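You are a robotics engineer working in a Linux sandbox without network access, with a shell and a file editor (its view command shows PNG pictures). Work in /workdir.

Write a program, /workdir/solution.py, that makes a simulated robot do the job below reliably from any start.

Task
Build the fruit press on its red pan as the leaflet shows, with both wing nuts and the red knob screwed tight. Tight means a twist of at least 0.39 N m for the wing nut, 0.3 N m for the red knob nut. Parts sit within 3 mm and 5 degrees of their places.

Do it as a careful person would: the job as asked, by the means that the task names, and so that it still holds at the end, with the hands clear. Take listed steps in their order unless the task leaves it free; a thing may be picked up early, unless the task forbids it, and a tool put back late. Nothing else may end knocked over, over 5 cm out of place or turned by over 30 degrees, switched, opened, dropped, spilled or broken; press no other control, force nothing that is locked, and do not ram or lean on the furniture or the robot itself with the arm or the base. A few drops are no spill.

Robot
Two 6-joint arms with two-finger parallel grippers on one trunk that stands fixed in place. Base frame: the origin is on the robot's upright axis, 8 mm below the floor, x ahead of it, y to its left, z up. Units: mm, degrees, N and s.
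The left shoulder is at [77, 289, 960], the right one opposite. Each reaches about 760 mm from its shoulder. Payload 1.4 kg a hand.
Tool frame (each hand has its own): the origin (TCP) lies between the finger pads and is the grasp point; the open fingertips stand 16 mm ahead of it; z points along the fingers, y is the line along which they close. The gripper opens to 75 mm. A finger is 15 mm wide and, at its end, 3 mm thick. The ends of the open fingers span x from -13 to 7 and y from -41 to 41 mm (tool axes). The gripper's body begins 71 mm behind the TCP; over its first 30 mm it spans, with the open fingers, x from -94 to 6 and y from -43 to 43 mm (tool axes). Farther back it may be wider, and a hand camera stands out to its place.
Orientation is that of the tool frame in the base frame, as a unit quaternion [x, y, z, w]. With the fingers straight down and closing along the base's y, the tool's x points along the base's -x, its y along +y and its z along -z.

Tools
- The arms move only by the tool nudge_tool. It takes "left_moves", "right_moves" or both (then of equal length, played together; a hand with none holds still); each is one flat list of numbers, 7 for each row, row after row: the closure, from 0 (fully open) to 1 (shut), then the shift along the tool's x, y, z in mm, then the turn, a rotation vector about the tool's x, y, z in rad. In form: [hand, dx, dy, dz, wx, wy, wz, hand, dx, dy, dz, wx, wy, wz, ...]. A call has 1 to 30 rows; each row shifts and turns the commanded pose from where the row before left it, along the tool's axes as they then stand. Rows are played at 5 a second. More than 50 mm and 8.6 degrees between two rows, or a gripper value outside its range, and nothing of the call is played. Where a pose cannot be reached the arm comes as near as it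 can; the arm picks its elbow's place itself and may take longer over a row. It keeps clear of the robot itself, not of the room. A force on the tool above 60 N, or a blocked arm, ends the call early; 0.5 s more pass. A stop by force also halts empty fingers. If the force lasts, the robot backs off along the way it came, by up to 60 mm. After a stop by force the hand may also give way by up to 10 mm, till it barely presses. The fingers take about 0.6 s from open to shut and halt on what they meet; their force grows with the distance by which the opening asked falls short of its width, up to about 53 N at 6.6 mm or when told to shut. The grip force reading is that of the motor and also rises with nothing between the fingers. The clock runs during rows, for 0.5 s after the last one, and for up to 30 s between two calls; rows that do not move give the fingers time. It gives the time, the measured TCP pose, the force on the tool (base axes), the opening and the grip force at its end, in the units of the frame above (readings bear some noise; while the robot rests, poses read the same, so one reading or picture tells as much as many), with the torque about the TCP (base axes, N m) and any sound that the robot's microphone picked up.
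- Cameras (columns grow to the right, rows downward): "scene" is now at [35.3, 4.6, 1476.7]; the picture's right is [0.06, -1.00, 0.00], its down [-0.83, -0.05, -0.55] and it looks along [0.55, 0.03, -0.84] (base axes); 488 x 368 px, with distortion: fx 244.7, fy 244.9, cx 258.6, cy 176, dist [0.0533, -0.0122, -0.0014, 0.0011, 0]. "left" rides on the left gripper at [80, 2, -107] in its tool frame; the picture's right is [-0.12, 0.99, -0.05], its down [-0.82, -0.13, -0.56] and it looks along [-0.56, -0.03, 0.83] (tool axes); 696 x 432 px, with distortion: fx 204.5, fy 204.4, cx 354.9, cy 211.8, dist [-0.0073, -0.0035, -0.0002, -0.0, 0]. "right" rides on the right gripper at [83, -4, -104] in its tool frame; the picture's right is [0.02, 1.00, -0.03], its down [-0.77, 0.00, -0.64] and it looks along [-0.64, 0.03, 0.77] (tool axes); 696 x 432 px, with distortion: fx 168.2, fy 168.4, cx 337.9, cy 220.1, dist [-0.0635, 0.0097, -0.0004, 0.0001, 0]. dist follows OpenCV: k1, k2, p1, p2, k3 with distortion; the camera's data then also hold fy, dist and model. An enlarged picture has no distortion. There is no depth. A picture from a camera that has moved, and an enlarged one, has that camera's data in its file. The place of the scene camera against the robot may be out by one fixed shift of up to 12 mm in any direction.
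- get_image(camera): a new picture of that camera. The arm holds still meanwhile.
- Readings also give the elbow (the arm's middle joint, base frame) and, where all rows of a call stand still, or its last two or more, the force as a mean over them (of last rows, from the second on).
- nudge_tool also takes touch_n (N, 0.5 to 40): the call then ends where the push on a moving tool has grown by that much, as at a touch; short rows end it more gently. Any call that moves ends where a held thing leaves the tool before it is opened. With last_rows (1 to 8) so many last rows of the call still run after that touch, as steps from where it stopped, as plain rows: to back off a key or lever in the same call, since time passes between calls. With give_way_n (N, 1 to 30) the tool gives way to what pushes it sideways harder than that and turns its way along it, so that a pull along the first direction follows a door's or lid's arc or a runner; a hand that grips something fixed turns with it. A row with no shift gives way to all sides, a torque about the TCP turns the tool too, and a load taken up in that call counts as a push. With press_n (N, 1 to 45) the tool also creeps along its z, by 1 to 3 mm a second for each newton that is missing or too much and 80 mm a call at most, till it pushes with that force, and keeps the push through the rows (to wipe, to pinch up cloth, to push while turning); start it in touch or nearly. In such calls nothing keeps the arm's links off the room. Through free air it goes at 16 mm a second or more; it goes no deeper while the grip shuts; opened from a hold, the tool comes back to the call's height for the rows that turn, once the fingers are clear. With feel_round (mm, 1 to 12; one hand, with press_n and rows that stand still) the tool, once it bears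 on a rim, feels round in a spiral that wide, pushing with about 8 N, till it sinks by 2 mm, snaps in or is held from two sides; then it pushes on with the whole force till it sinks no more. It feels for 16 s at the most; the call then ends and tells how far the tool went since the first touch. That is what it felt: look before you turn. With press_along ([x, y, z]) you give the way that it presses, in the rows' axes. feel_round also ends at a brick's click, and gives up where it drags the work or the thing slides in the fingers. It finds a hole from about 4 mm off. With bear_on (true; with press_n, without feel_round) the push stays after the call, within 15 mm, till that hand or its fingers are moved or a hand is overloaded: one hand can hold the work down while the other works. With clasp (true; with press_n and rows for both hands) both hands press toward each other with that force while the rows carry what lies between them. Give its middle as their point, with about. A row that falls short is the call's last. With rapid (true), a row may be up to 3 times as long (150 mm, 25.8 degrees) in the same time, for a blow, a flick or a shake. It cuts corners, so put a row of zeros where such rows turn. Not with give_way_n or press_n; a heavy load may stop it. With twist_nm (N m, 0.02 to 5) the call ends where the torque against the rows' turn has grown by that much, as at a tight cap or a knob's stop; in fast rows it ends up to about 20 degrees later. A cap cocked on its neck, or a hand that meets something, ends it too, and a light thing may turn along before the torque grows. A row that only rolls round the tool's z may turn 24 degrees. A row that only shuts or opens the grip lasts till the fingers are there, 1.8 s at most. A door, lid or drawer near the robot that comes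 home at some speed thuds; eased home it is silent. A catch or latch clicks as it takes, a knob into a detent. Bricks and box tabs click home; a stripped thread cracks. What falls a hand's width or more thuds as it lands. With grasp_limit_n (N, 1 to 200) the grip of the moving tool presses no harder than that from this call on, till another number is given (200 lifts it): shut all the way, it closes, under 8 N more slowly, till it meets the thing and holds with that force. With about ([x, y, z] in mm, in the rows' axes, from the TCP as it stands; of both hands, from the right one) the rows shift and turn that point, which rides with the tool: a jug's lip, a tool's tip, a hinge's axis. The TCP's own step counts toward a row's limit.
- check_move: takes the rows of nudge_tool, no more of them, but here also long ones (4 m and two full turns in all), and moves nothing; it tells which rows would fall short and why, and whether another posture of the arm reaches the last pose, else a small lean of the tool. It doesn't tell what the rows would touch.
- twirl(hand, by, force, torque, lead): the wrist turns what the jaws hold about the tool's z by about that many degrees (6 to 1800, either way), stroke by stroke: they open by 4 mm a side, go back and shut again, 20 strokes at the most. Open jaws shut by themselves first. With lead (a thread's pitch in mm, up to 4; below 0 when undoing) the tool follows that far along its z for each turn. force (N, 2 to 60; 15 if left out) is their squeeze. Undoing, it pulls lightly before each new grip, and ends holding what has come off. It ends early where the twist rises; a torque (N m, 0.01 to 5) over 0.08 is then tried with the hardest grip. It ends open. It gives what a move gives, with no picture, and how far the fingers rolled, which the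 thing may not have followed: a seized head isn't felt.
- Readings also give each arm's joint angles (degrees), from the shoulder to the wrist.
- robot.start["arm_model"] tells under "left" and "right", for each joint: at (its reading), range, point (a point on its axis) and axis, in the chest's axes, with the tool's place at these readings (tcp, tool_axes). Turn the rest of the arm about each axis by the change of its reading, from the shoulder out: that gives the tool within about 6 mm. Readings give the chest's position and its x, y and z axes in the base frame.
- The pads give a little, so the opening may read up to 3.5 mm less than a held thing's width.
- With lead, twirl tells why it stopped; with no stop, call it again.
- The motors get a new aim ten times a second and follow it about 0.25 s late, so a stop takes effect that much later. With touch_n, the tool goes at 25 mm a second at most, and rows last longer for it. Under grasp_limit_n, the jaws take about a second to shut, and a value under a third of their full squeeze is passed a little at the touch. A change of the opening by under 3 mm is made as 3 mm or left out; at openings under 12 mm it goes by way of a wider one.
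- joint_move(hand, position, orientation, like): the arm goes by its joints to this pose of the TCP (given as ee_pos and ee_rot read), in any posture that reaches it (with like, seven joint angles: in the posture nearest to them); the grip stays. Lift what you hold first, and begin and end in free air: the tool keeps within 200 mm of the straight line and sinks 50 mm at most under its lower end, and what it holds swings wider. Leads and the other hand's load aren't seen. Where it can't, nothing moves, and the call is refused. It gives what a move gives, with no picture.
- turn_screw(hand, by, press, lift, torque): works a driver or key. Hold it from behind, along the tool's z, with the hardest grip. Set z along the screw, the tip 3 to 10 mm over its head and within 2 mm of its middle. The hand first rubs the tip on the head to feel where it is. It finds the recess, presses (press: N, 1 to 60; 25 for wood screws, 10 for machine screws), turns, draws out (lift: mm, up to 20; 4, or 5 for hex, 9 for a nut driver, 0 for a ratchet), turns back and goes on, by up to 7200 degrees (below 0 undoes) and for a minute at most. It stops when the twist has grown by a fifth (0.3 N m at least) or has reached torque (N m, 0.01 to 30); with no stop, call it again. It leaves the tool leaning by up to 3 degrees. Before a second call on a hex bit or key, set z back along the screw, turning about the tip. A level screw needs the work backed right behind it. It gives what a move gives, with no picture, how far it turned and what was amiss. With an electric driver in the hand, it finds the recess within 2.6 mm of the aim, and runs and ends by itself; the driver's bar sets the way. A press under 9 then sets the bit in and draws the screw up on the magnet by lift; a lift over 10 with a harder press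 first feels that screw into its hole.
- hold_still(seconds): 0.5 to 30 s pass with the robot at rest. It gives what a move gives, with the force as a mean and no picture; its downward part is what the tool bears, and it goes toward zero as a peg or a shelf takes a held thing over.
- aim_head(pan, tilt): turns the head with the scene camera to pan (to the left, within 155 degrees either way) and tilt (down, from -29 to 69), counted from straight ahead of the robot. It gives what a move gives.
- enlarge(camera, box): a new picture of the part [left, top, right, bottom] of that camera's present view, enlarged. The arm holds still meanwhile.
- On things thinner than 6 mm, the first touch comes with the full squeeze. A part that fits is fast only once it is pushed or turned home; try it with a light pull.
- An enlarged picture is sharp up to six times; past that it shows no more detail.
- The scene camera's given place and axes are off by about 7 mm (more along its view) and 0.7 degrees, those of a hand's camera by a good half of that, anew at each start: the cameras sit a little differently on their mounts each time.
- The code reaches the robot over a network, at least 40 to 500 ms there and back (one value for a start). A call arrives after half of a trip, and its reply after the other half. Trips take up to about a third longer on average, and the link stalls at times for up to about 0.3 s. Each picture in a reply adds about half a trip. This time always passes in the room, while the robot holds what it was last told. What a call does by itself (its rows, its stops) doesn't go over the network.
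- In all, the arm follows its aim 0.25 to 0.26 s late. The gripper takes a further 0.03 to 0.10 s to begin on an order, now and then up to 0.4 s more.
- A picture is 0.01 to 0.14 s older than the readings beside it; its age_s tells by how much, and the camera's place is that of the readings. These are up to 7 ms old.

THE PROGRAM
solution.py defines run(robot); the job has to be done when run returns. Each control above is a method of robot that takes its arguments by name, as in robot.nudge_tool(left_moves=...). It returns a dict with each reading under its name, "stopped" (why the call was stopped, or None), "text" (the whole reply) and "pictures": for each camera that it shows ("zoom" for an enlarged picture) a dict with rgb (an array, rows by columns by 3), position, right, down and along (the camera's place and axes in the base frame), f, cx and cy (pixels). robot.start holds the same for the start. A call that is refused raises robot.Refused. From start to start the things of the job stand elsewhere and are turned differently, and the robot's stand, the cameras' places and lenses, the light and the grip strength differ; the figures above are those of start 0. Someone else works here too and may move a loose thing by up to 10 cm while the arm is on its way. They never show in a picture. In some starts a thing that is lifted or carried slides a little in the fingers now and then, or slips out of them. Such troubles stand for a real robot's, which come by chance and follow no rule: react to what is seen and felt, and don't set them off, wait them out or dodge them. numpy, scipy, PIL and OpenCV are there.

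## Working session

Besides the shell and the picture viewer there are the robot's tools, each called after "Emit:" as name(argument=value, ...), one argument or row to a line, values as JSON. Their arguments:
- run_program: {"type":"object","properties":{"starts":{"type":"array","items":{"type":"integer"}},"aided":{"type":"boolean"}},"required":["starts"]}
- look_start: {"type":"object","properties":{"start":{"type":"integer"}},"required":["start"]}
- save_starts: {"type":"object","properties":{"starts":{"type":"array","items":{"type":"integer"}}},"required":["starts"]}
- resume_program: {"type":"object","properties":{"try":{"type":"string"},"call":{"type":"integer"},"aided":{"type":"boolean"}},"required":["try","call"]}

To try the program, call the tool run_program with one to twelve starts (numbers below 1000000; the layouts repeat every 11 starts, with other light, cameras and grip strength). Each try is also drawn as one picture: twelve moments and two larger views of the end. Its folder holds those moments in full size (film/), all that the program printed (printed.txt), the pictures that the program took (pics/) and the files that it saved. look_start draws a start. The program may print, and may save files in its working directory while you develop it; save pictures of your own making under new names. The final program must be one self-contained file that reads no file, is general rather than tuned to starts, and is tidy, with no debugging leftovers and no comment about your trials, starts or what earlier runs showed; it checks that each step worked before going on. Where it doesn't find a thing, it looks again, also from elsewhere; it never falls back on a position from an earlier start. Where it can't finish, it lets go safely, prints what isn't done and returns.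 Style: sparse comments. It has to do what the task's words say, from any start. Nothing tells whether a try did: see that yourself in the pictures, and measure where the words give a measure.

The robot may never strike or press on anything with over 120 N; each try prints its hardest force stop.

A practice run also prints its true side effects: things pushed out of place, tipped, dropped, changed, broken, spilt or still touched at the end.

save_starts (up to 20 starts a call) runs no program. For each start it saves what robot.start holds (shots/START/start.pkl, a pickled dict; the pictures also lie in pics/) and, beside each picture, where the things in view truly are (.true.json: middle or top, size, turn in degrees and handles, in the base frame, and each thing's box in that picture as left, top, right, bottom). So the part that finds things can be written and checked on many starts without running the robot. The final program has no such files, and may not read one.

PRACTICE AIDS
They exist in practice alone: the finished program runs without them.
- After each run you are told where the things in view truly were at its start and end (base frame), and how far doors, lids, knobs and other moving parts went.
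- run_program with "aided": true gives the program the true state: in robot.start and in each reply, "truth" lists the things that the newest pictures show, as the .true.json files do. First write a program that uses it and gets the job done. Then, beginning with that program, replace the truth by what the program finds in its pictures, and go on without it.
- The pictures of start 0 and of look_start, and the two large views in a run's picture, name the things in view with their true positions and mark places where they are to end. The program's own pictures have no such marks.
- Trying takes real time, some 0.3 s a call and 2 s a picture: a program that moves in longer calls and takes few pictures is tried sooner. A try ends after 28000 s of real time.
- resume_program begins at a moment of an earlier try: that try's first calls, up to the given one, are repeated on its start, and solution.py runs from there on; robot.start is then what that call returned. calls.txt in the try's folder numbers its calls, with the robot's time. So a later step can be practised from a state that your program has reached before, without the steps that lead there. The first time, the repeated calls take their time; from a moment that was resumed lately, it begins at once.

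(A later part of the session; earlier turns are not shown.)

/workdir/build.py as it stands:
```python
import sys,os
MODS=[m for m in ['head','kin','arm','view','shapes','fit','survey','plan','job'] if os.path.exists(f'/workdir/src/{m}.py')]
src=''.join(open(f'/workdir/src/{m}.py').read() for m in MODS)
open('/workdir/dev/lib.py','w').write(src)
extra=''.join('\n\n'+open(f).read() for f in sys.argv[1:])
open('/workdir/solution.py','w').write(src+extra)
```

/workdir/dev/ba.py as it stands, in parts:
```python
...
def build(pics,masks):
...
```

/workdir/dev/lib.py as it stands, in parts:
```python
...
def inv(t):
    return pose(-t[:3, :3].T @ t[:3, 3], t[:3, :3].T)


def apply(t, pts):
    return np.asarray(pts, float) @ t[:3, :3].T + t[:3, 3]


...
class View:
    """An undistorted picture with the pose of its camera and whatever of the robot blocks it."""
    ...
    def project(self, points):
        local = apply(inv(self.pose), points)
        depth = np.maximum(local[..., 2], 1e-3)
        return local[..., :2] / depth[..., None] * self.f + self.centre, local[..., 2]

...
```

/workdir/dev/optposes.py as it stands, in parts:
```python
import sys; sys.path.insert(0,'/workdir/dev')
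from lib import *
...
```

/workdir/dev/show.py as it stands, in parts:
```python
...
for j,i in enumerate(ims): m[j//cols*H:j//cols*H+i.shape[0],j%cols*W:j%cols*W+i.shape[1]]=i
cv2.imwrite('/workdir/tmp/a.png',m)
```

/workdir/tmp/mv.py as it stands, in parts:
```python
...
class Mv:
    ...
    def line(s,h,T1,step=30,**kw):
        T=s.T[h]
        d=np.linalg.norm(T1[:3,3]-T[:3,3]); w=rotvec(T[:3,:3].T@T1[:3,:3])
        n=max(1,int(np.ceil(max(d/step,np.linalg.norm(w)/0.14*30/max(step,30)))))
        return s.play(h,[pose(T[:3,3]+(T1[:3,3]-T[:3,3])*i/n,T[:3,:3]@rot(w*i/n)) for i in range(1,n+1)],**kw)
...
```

```bash
cd /workdir; cat > dev/util.py <<'E'
import sys,pickle; sys.path.insert(0,'/workdir/dev')
from lib import *
np.set_printoptions(precision=2,suppress=True,linewidth=200)
def mkview(d): return View(d['rgb'],d['f'],d['centre'],d['pose'],d['valid'])
def bright(im,g=0.7): return np.clip(255*(im/255.)**g,0,255).astype(np.uint8)
def sheet(ims,cols,out='/workdir/tmp/a.png',sc=1):
    ims=[cv2.resize(i,None,fx=sc,fy=sc,interpolation=cv2.INTER_AREA if sc<1 else cv2.INTER_CUBIC) if sc!=1 else i for i in ims]
    H=max(i.shape[0] for i in ims);W=max(i.shape[1] for i in ims)
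    m=np.zeros((H*((len(ims)+cols-1)//cols),W*cols,3),np.uint8)
    for j,i in enumerate(ims): m[j//cols*H:j//cols*H+i.shape[0],j%cols*W:j%cols*W+i.shape[1]]=i
    cv2.imwrite(out,m[...,::-1])
def label(im,t): cv2.putText(im,t,(4,16),0,0.5,(0,0,0),3); cv2.putText(im,t,(4,16),0,0.5,(255,255,0),1); return im
def ortho(v,O,ex,ey,xr,yr,ppm,step=10,g=0.7):
    xs=np.arange(xr[0],xr[1],1/ppm); ys=np.arange(yr[1],yr[0],-1/ppm)
    P=np.array(O)+xs[None,:,None]*np.array(ex)+ys[:,None,None]*np.array(ey)
    uv=v.project(P)[0].astype(np.float32); im=bright(cv2.remap(v.rgb,uv[...,0],uv[...,1],cv2.INTER_CUBIC),g); o=im.copy()
    for x in range(int(np.ceil(xr[0]/step))*step,int(xr[1]),step):
        u=int(round((x-xr[0])*ppm)); cv2.line(o,(u,0),(u,len(ys)),(255,0,255) if x==0 else (0,255,255),1)
    for y in range(int(np.ceil(yr[0]/step))*step,int(yr[1]),step):
        w=int(round((yr[1]-y)*ppm)); cv2.line(o,(0,w),(len(xs),w),(255,0,255) if y==0 else (0,255,255),1)
    im=cv2.addWeighted(im,.68,o,.32,0); k=step*(1 if step*ppm>=30 else 2)
    for x in range(int(np.ceil(xr[0]/k))*k,int(xr[1]),k): cv2.putText(im,str(x),(int((x-xr[0])*ppm)-8,len(ys)-4),0,0.38,(255,255,0),1)
    for y in range(int(np.ceil(yr[0]/k))*k,int(yr[1]),k): cv2.putText(im,str(y),(1,int((yr[1]-y)*ppm)+4),0,0.38,(255,255,0),1)
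    return im
E
cat > tmp/g.py <<'E'
import sys; sys.path.insert(0,'/workdir/dev')
from util import *
d=pickle.load(open('runs/007_start0/data.pkl','rb'))
print([(i,o['name']) for i,o in enumerate(d) if o['name'] not in('cal',)])
G=[(i,o) for i,o in enumerate(d) if o['name'] in('grip','fing','gripc')]
for i,o in G: print(i,o['name'],apply(inv(o['T']['left']),o['v']['pose'][:3,3]))
ims=[]
def add(k,O,ex,xr,yr,ppm,st):
    i,o=G[k]; T=o['T']['left']; ims.append(label(ortho(mkview(o['v']),apply(T,O),T[:3,:3]@ex,-T[:3,2],xr,yr,ppm,st,0.55),f'{i} plane through {O}'))
add(0,[0,0,0],[1,0,0],(-130,130),(-30,240),2.9,10); add(1,[0,-38,0],[1,0,0],(-100,30),(-30,105),5.8,10)
add(2,[-44,0,0],[0,1,0],(-130,130),(-30,240),2.9,10); add(3,[-15,0,0],[0,1,0],(-75,75),(-30,105),5.0,10)
sheet(ims,2)
E
python3 tmp/g.py
```

```text
[(22, 'scene'), (23, 'bar'), (24, 'spindle'), (25, 'nutL'), (26, 'knob'), (27, 'nutR'), (28, 'bar'), (29, 'spindle'), (30, 'nutL'), (31, 'knob'), (32, 'nutR'), (33, 'bar'), (34, 'spindle'), (35, 'nutL'), (36, 'knob'), (37, 'nutR'), (38, 'bar'), (39, 'spindle'), (40, 'nutL'), (41, 'knob'), (42, 'nutR'), (43, 'bar'), (44, 'spindle'), (45, 'knob'), (46, 'nutR'), (47, 'bar'), (48, 'spindle'), (49, 'nutL'), (50, 'knob'), (51, 'nutR'), (52, 'bar'), (53, 'spindle'), (54, 'nutL'), (55, 'knob'), (56, 'nutR'), (57, 'rodL'), (58, 'rodR'), (59, 'pan'), (60, 'rodL'), (61, 'rodR'), (62, 'pan'), (63, 'rodL'), (64, 'rodR'), (65, 'pan'), (66, 'rodL'), (67, 'rodR'), (68, 'hoop'), (69, 'hoopeye'), (70, 'hoop'), (71, 'hoopeye'), (72, 'hoop'), (73, 'hoopeye'), (74, 'ring'), (75, 'ringeye'), (76, 'ring'), (77, 'ringeye'), (78, 'ring'), (79, 'ringeye'), (80, 'plate'), (81, 'handle'), (82, 'sleeveS'), (83, 'sleeveL'), (84, 'stave'), (85, 'stave'), (86, 'plate'), (87, 'handle'), (88, 'sleeveS'),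 (89, 'sleeveL'), (90, 'stave'), (91, 'stave'), (92, 'plate'), (93, 'handle'), (94, 'sleeveS'), (95, 'sleeveL'), (96, 'stave'), (97, 'stave'), (98, 'plate'), (99, 'handle'), (100, 'sleeveS'), (101, 'sleeveL'), (102, 'stave'), (103, 'stave'), (104, 'bar'), (105, 'spindle'), (106, 'nutL'), (107, 'knob'), (108, 'nutR'), (109, 'plate'), (110, 'handle'), (111, 'sleeveS'), (112, 'sleeveL'), (113, 'stave'), (114, 'stave'), (115, 'pan'), (116, 'ring'), (117, 'hoop'), (118, 'grip'), (119, 'fing'), (120, 'grip'), (121, 'fing'), (122, 'grip'), (123, 'fing'), (124, 'grip'), (125, 'fing'), (126, 'grip'), (127, 'fing'), (128, 'grip'), (129, 'fing'), (130, 'grip'), (131, 'fing'), (132, 'gripc'), (133, 'self'), (134, 'self'), (135, 'self')]
118 grip [ -19.09 -555.07  -51.65]
119 fing [ -19.09 -555.07  -51.65]
120 grip [-577.06   -0.69  -50.97]
121 fing [-577.06   -0.69  -50.97]
122 grip [534.8   -3.64 -50.14]
123 fing [534.8   -3.64 -50.14]
124 grip [-412.17   -4.41 -446.63]
125 fing [-412.17   -4.41 -446.63]
126 grip [-405.15 -380.43 -164.81]
127 fing [-405.15 -380.43 -164.81]
128 grip [ 370.47 -393.04  -48.9 ]
129 fing [ 370.47 -393.04  -48.9 ]
130 grip [-336.93   -0.92  106.61]
131 fing [-336.93   -0.92  106.61]
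132 gripc [-335.79   -0.5   106.32]
```

View /workdir/tmp/a.png

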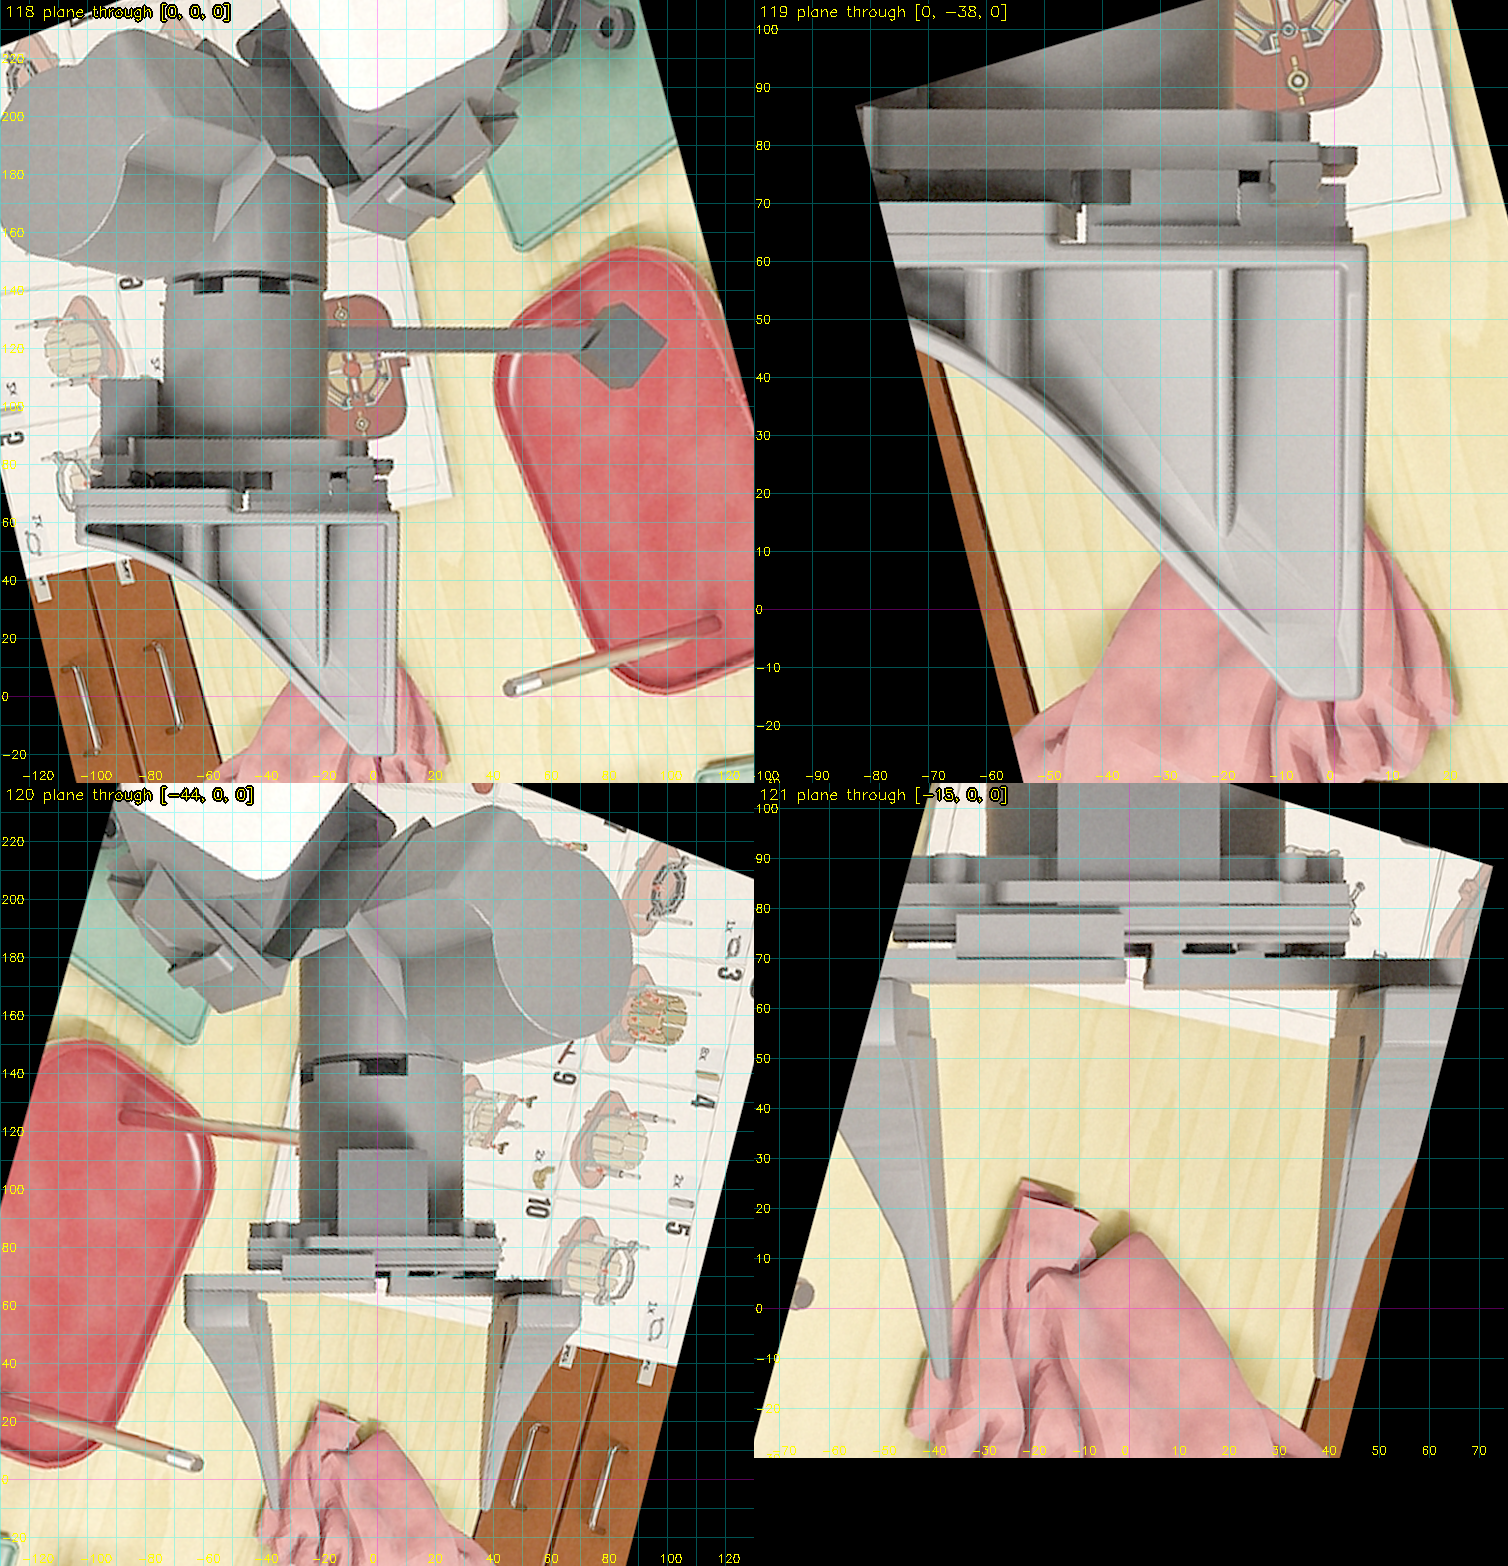

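```bash
cd /workdir
cat > tmp/g.py <<'E'
import sys; sys.path.insert(0,'/workdir/dev')
from util import *
d=pickle.load(open('runs/007_start0/data.pkl','rb'))
ims=[label(bright(d[i]['v']['rgb']),f"{i} {d[i]['name']}") for i in (25,40,54,27,51,56,26,50,55,53,39,63,64,62,93)]
sheet(ims,3,sc=0.75)
E
python3 tmp/g.py
```

```text
(no output)
```

View /workdir/tmp/a.png

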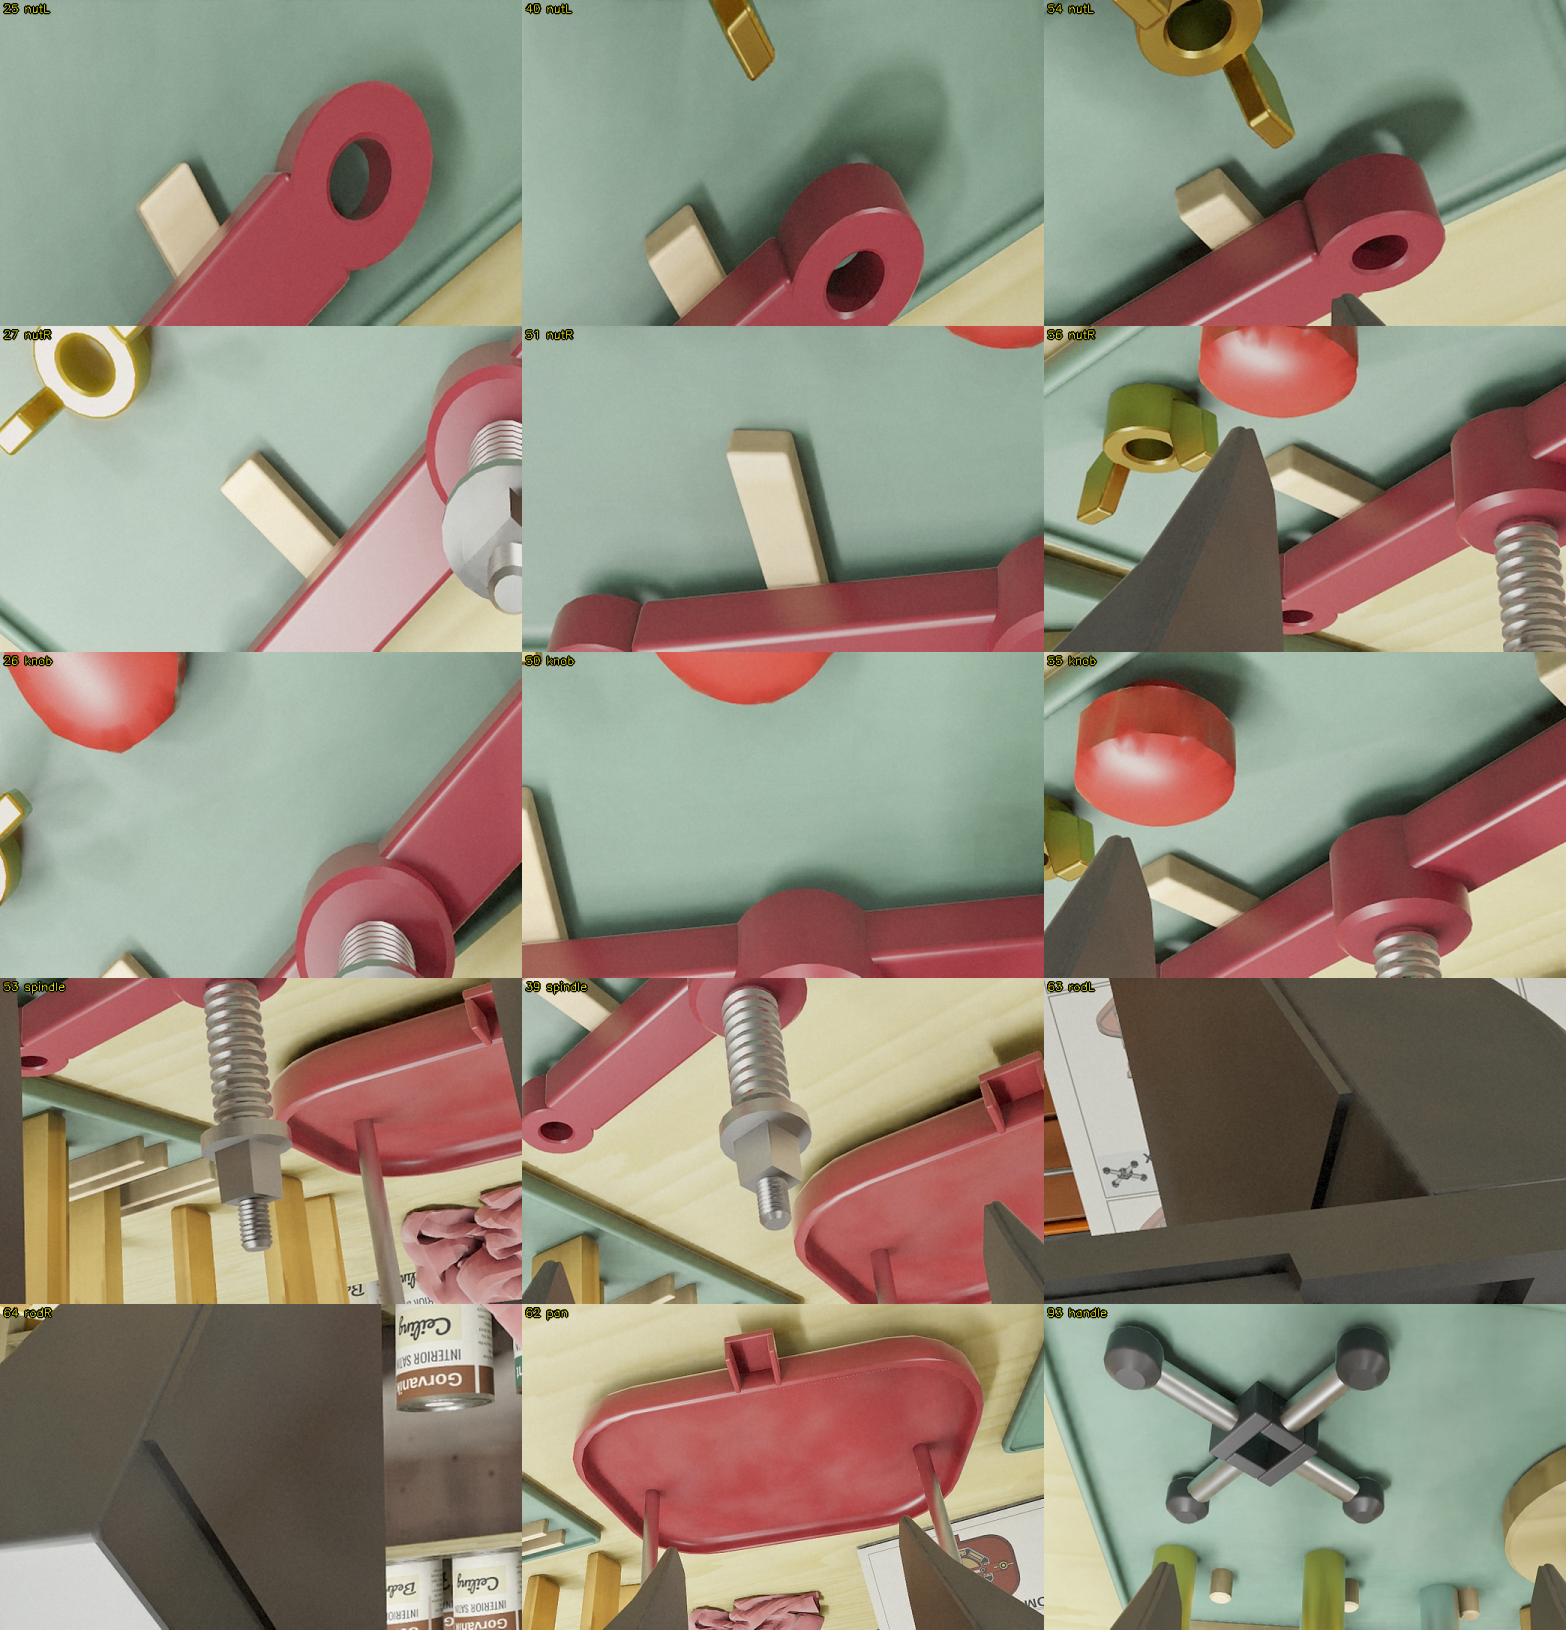

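```bash
cd /workdir && ls -la . src dev tmp runs && cat build.py && cat src/head.py src/kin.py
```

```text
.:
total 80
drwxr-xr-x  9 agent agent  4096 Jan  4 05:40 .
drwxr-xr-x 22 root  root   4096 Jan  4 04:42 ..
-rw-r--r--  1 agent agent   354 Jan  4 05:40 build.py
drwxr-xr-x  2 agent agent  4096 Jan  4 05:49 dev
-rw-r--r--  1 agent agent   525 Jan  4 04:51 mont.py
drwxr-xr-x  2 agent agent  4096 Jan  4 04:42 pics
drwxr-xr-x  9 agent agent  4096 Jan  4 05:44 runs
drwxr-xr-x 13 agent agent  4096 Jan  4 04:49 shots
-rw-r--r--  1 agent agent 28767 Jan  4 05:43 solution.py
drwxr-xr-x  2 agent agent  4096 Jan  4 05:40 src
drwxr-xr-x  3 agent agent  4096 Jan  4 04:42 start0
drwxr-xr-x  2 agent agent  4096 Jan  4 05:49 tmp

dev:
total 68
drwxr-xr-x 2 agent agent  4096 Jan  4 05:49 .
drwxr-xr-x 9 agent agent  4096 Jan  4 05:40 ..
-rw-r--r-- 1 agent agent  5668 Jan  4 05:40 ba.py
-rw-r--r-- 1 agent agent  2238 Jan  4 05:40 fit.py
-rw-r--r-- 1 agent agent  1479 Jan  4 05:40 fit0.py
-rw-r--r-- 1 agent agent  3709 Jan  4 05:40 kin.py
-rw-r--r-- 1 agent agent 24451 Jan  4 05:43 lib.py
-rw-r--r-- 1 agent agent  2988 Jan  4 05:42 optposes.py
-rw-r--r-- 1 agent agent   746 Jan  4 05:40 show.py
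-rw-r--r-- 1 agent agent  2048 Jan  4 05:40 tcal.py
-rw-r--r-- 1 agent agent  1850 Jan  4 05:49 util.py

runs:
total 36
drwxr-xr-x 9 agent agent 4096 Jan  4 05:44 .
drwxr-xr-x 9 agent agent 4096 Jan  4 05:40 ..
drwxr-xr-x 4 agent agent 4096 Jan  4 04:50 002_start0
drwxr-xr-x 4 agent agent 4096 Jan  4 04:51 003_start0
drwxr-xr-x 4 agent agent 4096 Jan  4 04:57 004_start0
drwxr-xr-x 4 agent agent 4096 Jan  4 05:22 005_start0
drwxr-xr-x 4 agent agent 4096 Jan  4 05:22 005_start2
drwxr-xr-x 4 agent agent 4096 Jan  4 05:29 006_start0
drwxr-xr-x 4 agent agent 4096 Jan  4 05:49 007_start0

src:
total 40
drwxr-xr-x 2 agent agent  4096 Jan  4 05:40 .
drwxr-xr-x 9 agent agent  4096 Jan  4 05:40 ..
-rw-r--r-- 1 agent agent  7129 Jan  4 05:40 arm.py
-rw-r--r-- 1 agent agent   216 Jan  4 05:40 head.py
-rw-r--r-- 1 agent agent  3645 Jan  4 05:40 kin.py
-rw-r--r-- 1 agent agent 13461 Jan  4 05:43 view.py

tmp:
total 9512
drwxr-xr-x 2 agent agent    4096 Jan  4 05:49 .
drwxr-xr-x 9 agent agent    4096 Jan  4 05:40 ..
-rw-r--r-- 1 agent agent 3467222 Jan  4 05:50 a.png
-rw-r--r-- 1 agent agent 3017623 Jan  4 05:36 b.png
-rw-r--r-- 1 agent agent     937 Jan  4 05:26 cal0.pkl
-rw-r--r-- 1 agent agent     308 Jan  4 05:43 common.py
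-rw-r--r-- 1 agent agent     255 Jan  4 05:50 g.py
-rw-r--r-- 1 agent agent 1792551 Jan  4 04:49 m0.png
-rw-r--r-- 1 agent agent 1402070 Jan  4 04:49 m1.png
-rw-r--r-- 1 agent agent    1723 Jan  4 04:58 mv.py
-rw-r--r-- 1 agent agent    1326 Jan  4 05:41 o0.txt
-rw-r--r-- 1 agent agent    1317 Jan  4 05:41 o2.txt
-rw-r--r-- 1 agent agent     880 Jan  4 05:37 px.py
-rw-r--r-- 1 agent agent    1694 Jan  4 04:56 t1.py
-rw-r--r-- 1 agent agent    1339 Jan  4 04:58 t2.py
-rw-r--r-- 1 agent agent    3432 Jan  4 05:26 t3.py
-rw-r--r-- 1 agent agent    4004 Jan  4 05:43 t4.py
import sys,os
MODS=[m for m in ['head','kin','arm','view','shapes','fit','survey','plan','job'] if os.path.exists(f'/workdir/src/{m}.py')]
src=''.join(open(f'/workdir/src/{m}.py').read() for m in MODS)
open('/workdir/dev/lib.py','w').write(src)
extra=''.join('\n\n'+open(f).read() for f in sys.argv[1:])
open('/workdir/solution.py','w').write(src+extra)
"""Builds the fruit press shown on the leaflet."""
import itertools

import cv2
import numpy as np
from scipy import ndimage, sparse
from scipy.spatial import ConvexHull
from scipy.spatial.transform import Rotation

UP = np.array([0.0, 0.0, 1.0])
SIDE = {"left": -1.0, "right": 1.0}


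def unit(v):
    v = np.asarray(v, float)
    return v / np.linalg.norm(v, axis=-1, keepdims=True)


def rot(vec):
    return Rotation.from_rotvec(vec).as_matrix()


def rotvec(mat):
    return Rotation.from_matrix(mat).as_rotvec()


def rot_x(a):
    c, s = np.cos(a), np.sin(a)
    return np.array([[1, 0, 0], [0, c, -s], [0, s, c]])


def rot_y(a):
    c, s = np.cos(a), np.sin(a)
    return np.array([[c, 0, s], [0, 1, 0], [-s, 0, c]])


def rot_z(a):
    c, s = np.cos(a), np.sin(a)
    return np.array([[c, -s, 0], [s, c, 0], [0, 0, 1]])


def pose(p=(0, 0, 0), r=None):
    t = np.eye(4)
    t[:3, 3] = p
    if r is not None:
        t[:3, :3] = r
    return t


def inv(t):
    return pose(-t[:3, :3].T @ t[:3, 3], t[:3, :3].T)


def apply(t, pts):
    return np.asarray(pts, float) @ t[:3, :3].T + t[:3, 3]


def nudged(t, step):
    """t shifted by step[:3] and turned by step[3:] about its own origin, in outer axes."""
    return pose(t[:3, 3] + step[:3], rot(step[3:6]) @ t[:3, :3])


def gap(a, b):
    """The step that takes b to a."""
    return np.r_[a[:3, 3] - b[:3, 3], rotvec(a[:3, :3] @ b[:3, :3].T)]


def wrap(a, period=2 * np.pi):
    return (a + period / 2) % period - period / 2


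UPPER, FORE, WRIST, REACH_Z, REACH_X = 264.0, 252.24, 74.0, 166.28, 44.02
BEND = np.radians(103.76)


def base_of(hand):
    return np.array([60.0, -300.0 * SIDE[hand], 960.0])


def chain(hand, q):
    """Tool pose, joint points and joint axes; q is in the right arm's convention."""
    out = np.array([np.cos(q[0]), np.sin(q[0]), 0.0])
    n = np.array([-out[1], out[0], 0.0])
    way = lambda a: np.cos(a) * out + np.sin(a) * UP
    p0 = base_of(hand)
    p1 = p0 + 20 * out
    p2 = p1 + UPPER * way(np.pi / 2 - q[1])
    p3 = p2 + FORE * way(BEND - q[1] - q[2])
    u = way(np.pi / 2 - q[1] - q[2] - q[3])
    p4 = p3 + WRIST * u
    x = np.cross(n, u)
    r = np.column_stack([x, n, u]) @ rot_x(q[4]) @ rot_z(q[5])
    tool = pose(p4 + REACH_Z * r[:, 2] + REACH_X * r[:, 0], r)
    return tool, np.array([p0, p1, p2, p3, p4, p4]), np.array([UP, n, n, n, x, r[:, 2]])


def fk(hand, q):
    return chain(hand, q)[0]


def ik(hand, t):
    """Joint angles (elbow up) and the shoulder-to-wrist span."""
    r = t[:3, :3]
    w = t[:3, 3] - REACH_Z * r[:, 2] - REACH_X * r[:, 0] - base_of(hand)
    yaw = np.arctan2(w[1], w[0])
    c, s = np.cos(yaw), np.sin(yaw)
    z = r[:, 2]
    pitch = np.arctan2(z[2], c * z[0] + s * z[1])
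    if pitch > np.pi / 2:
        pitch -= 2 * np.pi
    cp, sp = np.cos(pitch), np.sin(pitch)
    m = np.array([[c * sp, s * sp, -cp], [-s, c, 0], [c * cp, s * cp, sp]]) @ r
    a = np.hypot(w[0], w[1]) - 20 - WRIST * cp
    b = w[2] - WRIST * sp
    span = np.hypot(a, b)
    fold = np.arccos(np.clip((span ** 2 - UPPER ** 2 - FORE ** 2) / (2 * UPPER * FORE), -1, 1))
    rise = np.arctan2(b, a) + np.arctan2(FORE * np.sin(fold), UPPER + FORE * np.cos(fold))
    q1 = np.pi / 2 - rise
    q2 = BEND - q1 - rise + fold
    return np.array([yaw, q1, q2, wrap(np.pi / 2 - q1 - q2 - pitch),
                     np.arctan2(-m[1, 2], m[2, 2]), np.arctan2(-m[0, 1], m[0, 0])]), span


def read_joints(hand, reply):
    a = np.radians(np.delete(reply[hand + "_joint angles"], 2))
    a[4] -= np.pi / 2
    a[[0, 4, 5]] *= SIDE[hand]
    return a


def read_pose(hand, reply):
    return pose(reply[hand + "_ee_pos"], Rotation.from_quat(reply[hand + "_ee_rot"]).as_matrix())


def leaning(azimuth, tilt):
    """Tool axes with the fingers leaning by tilt towards azimuth and closing level."""
    return rot_z(azimuth) @ rot_y(np.pi - tilt)
```

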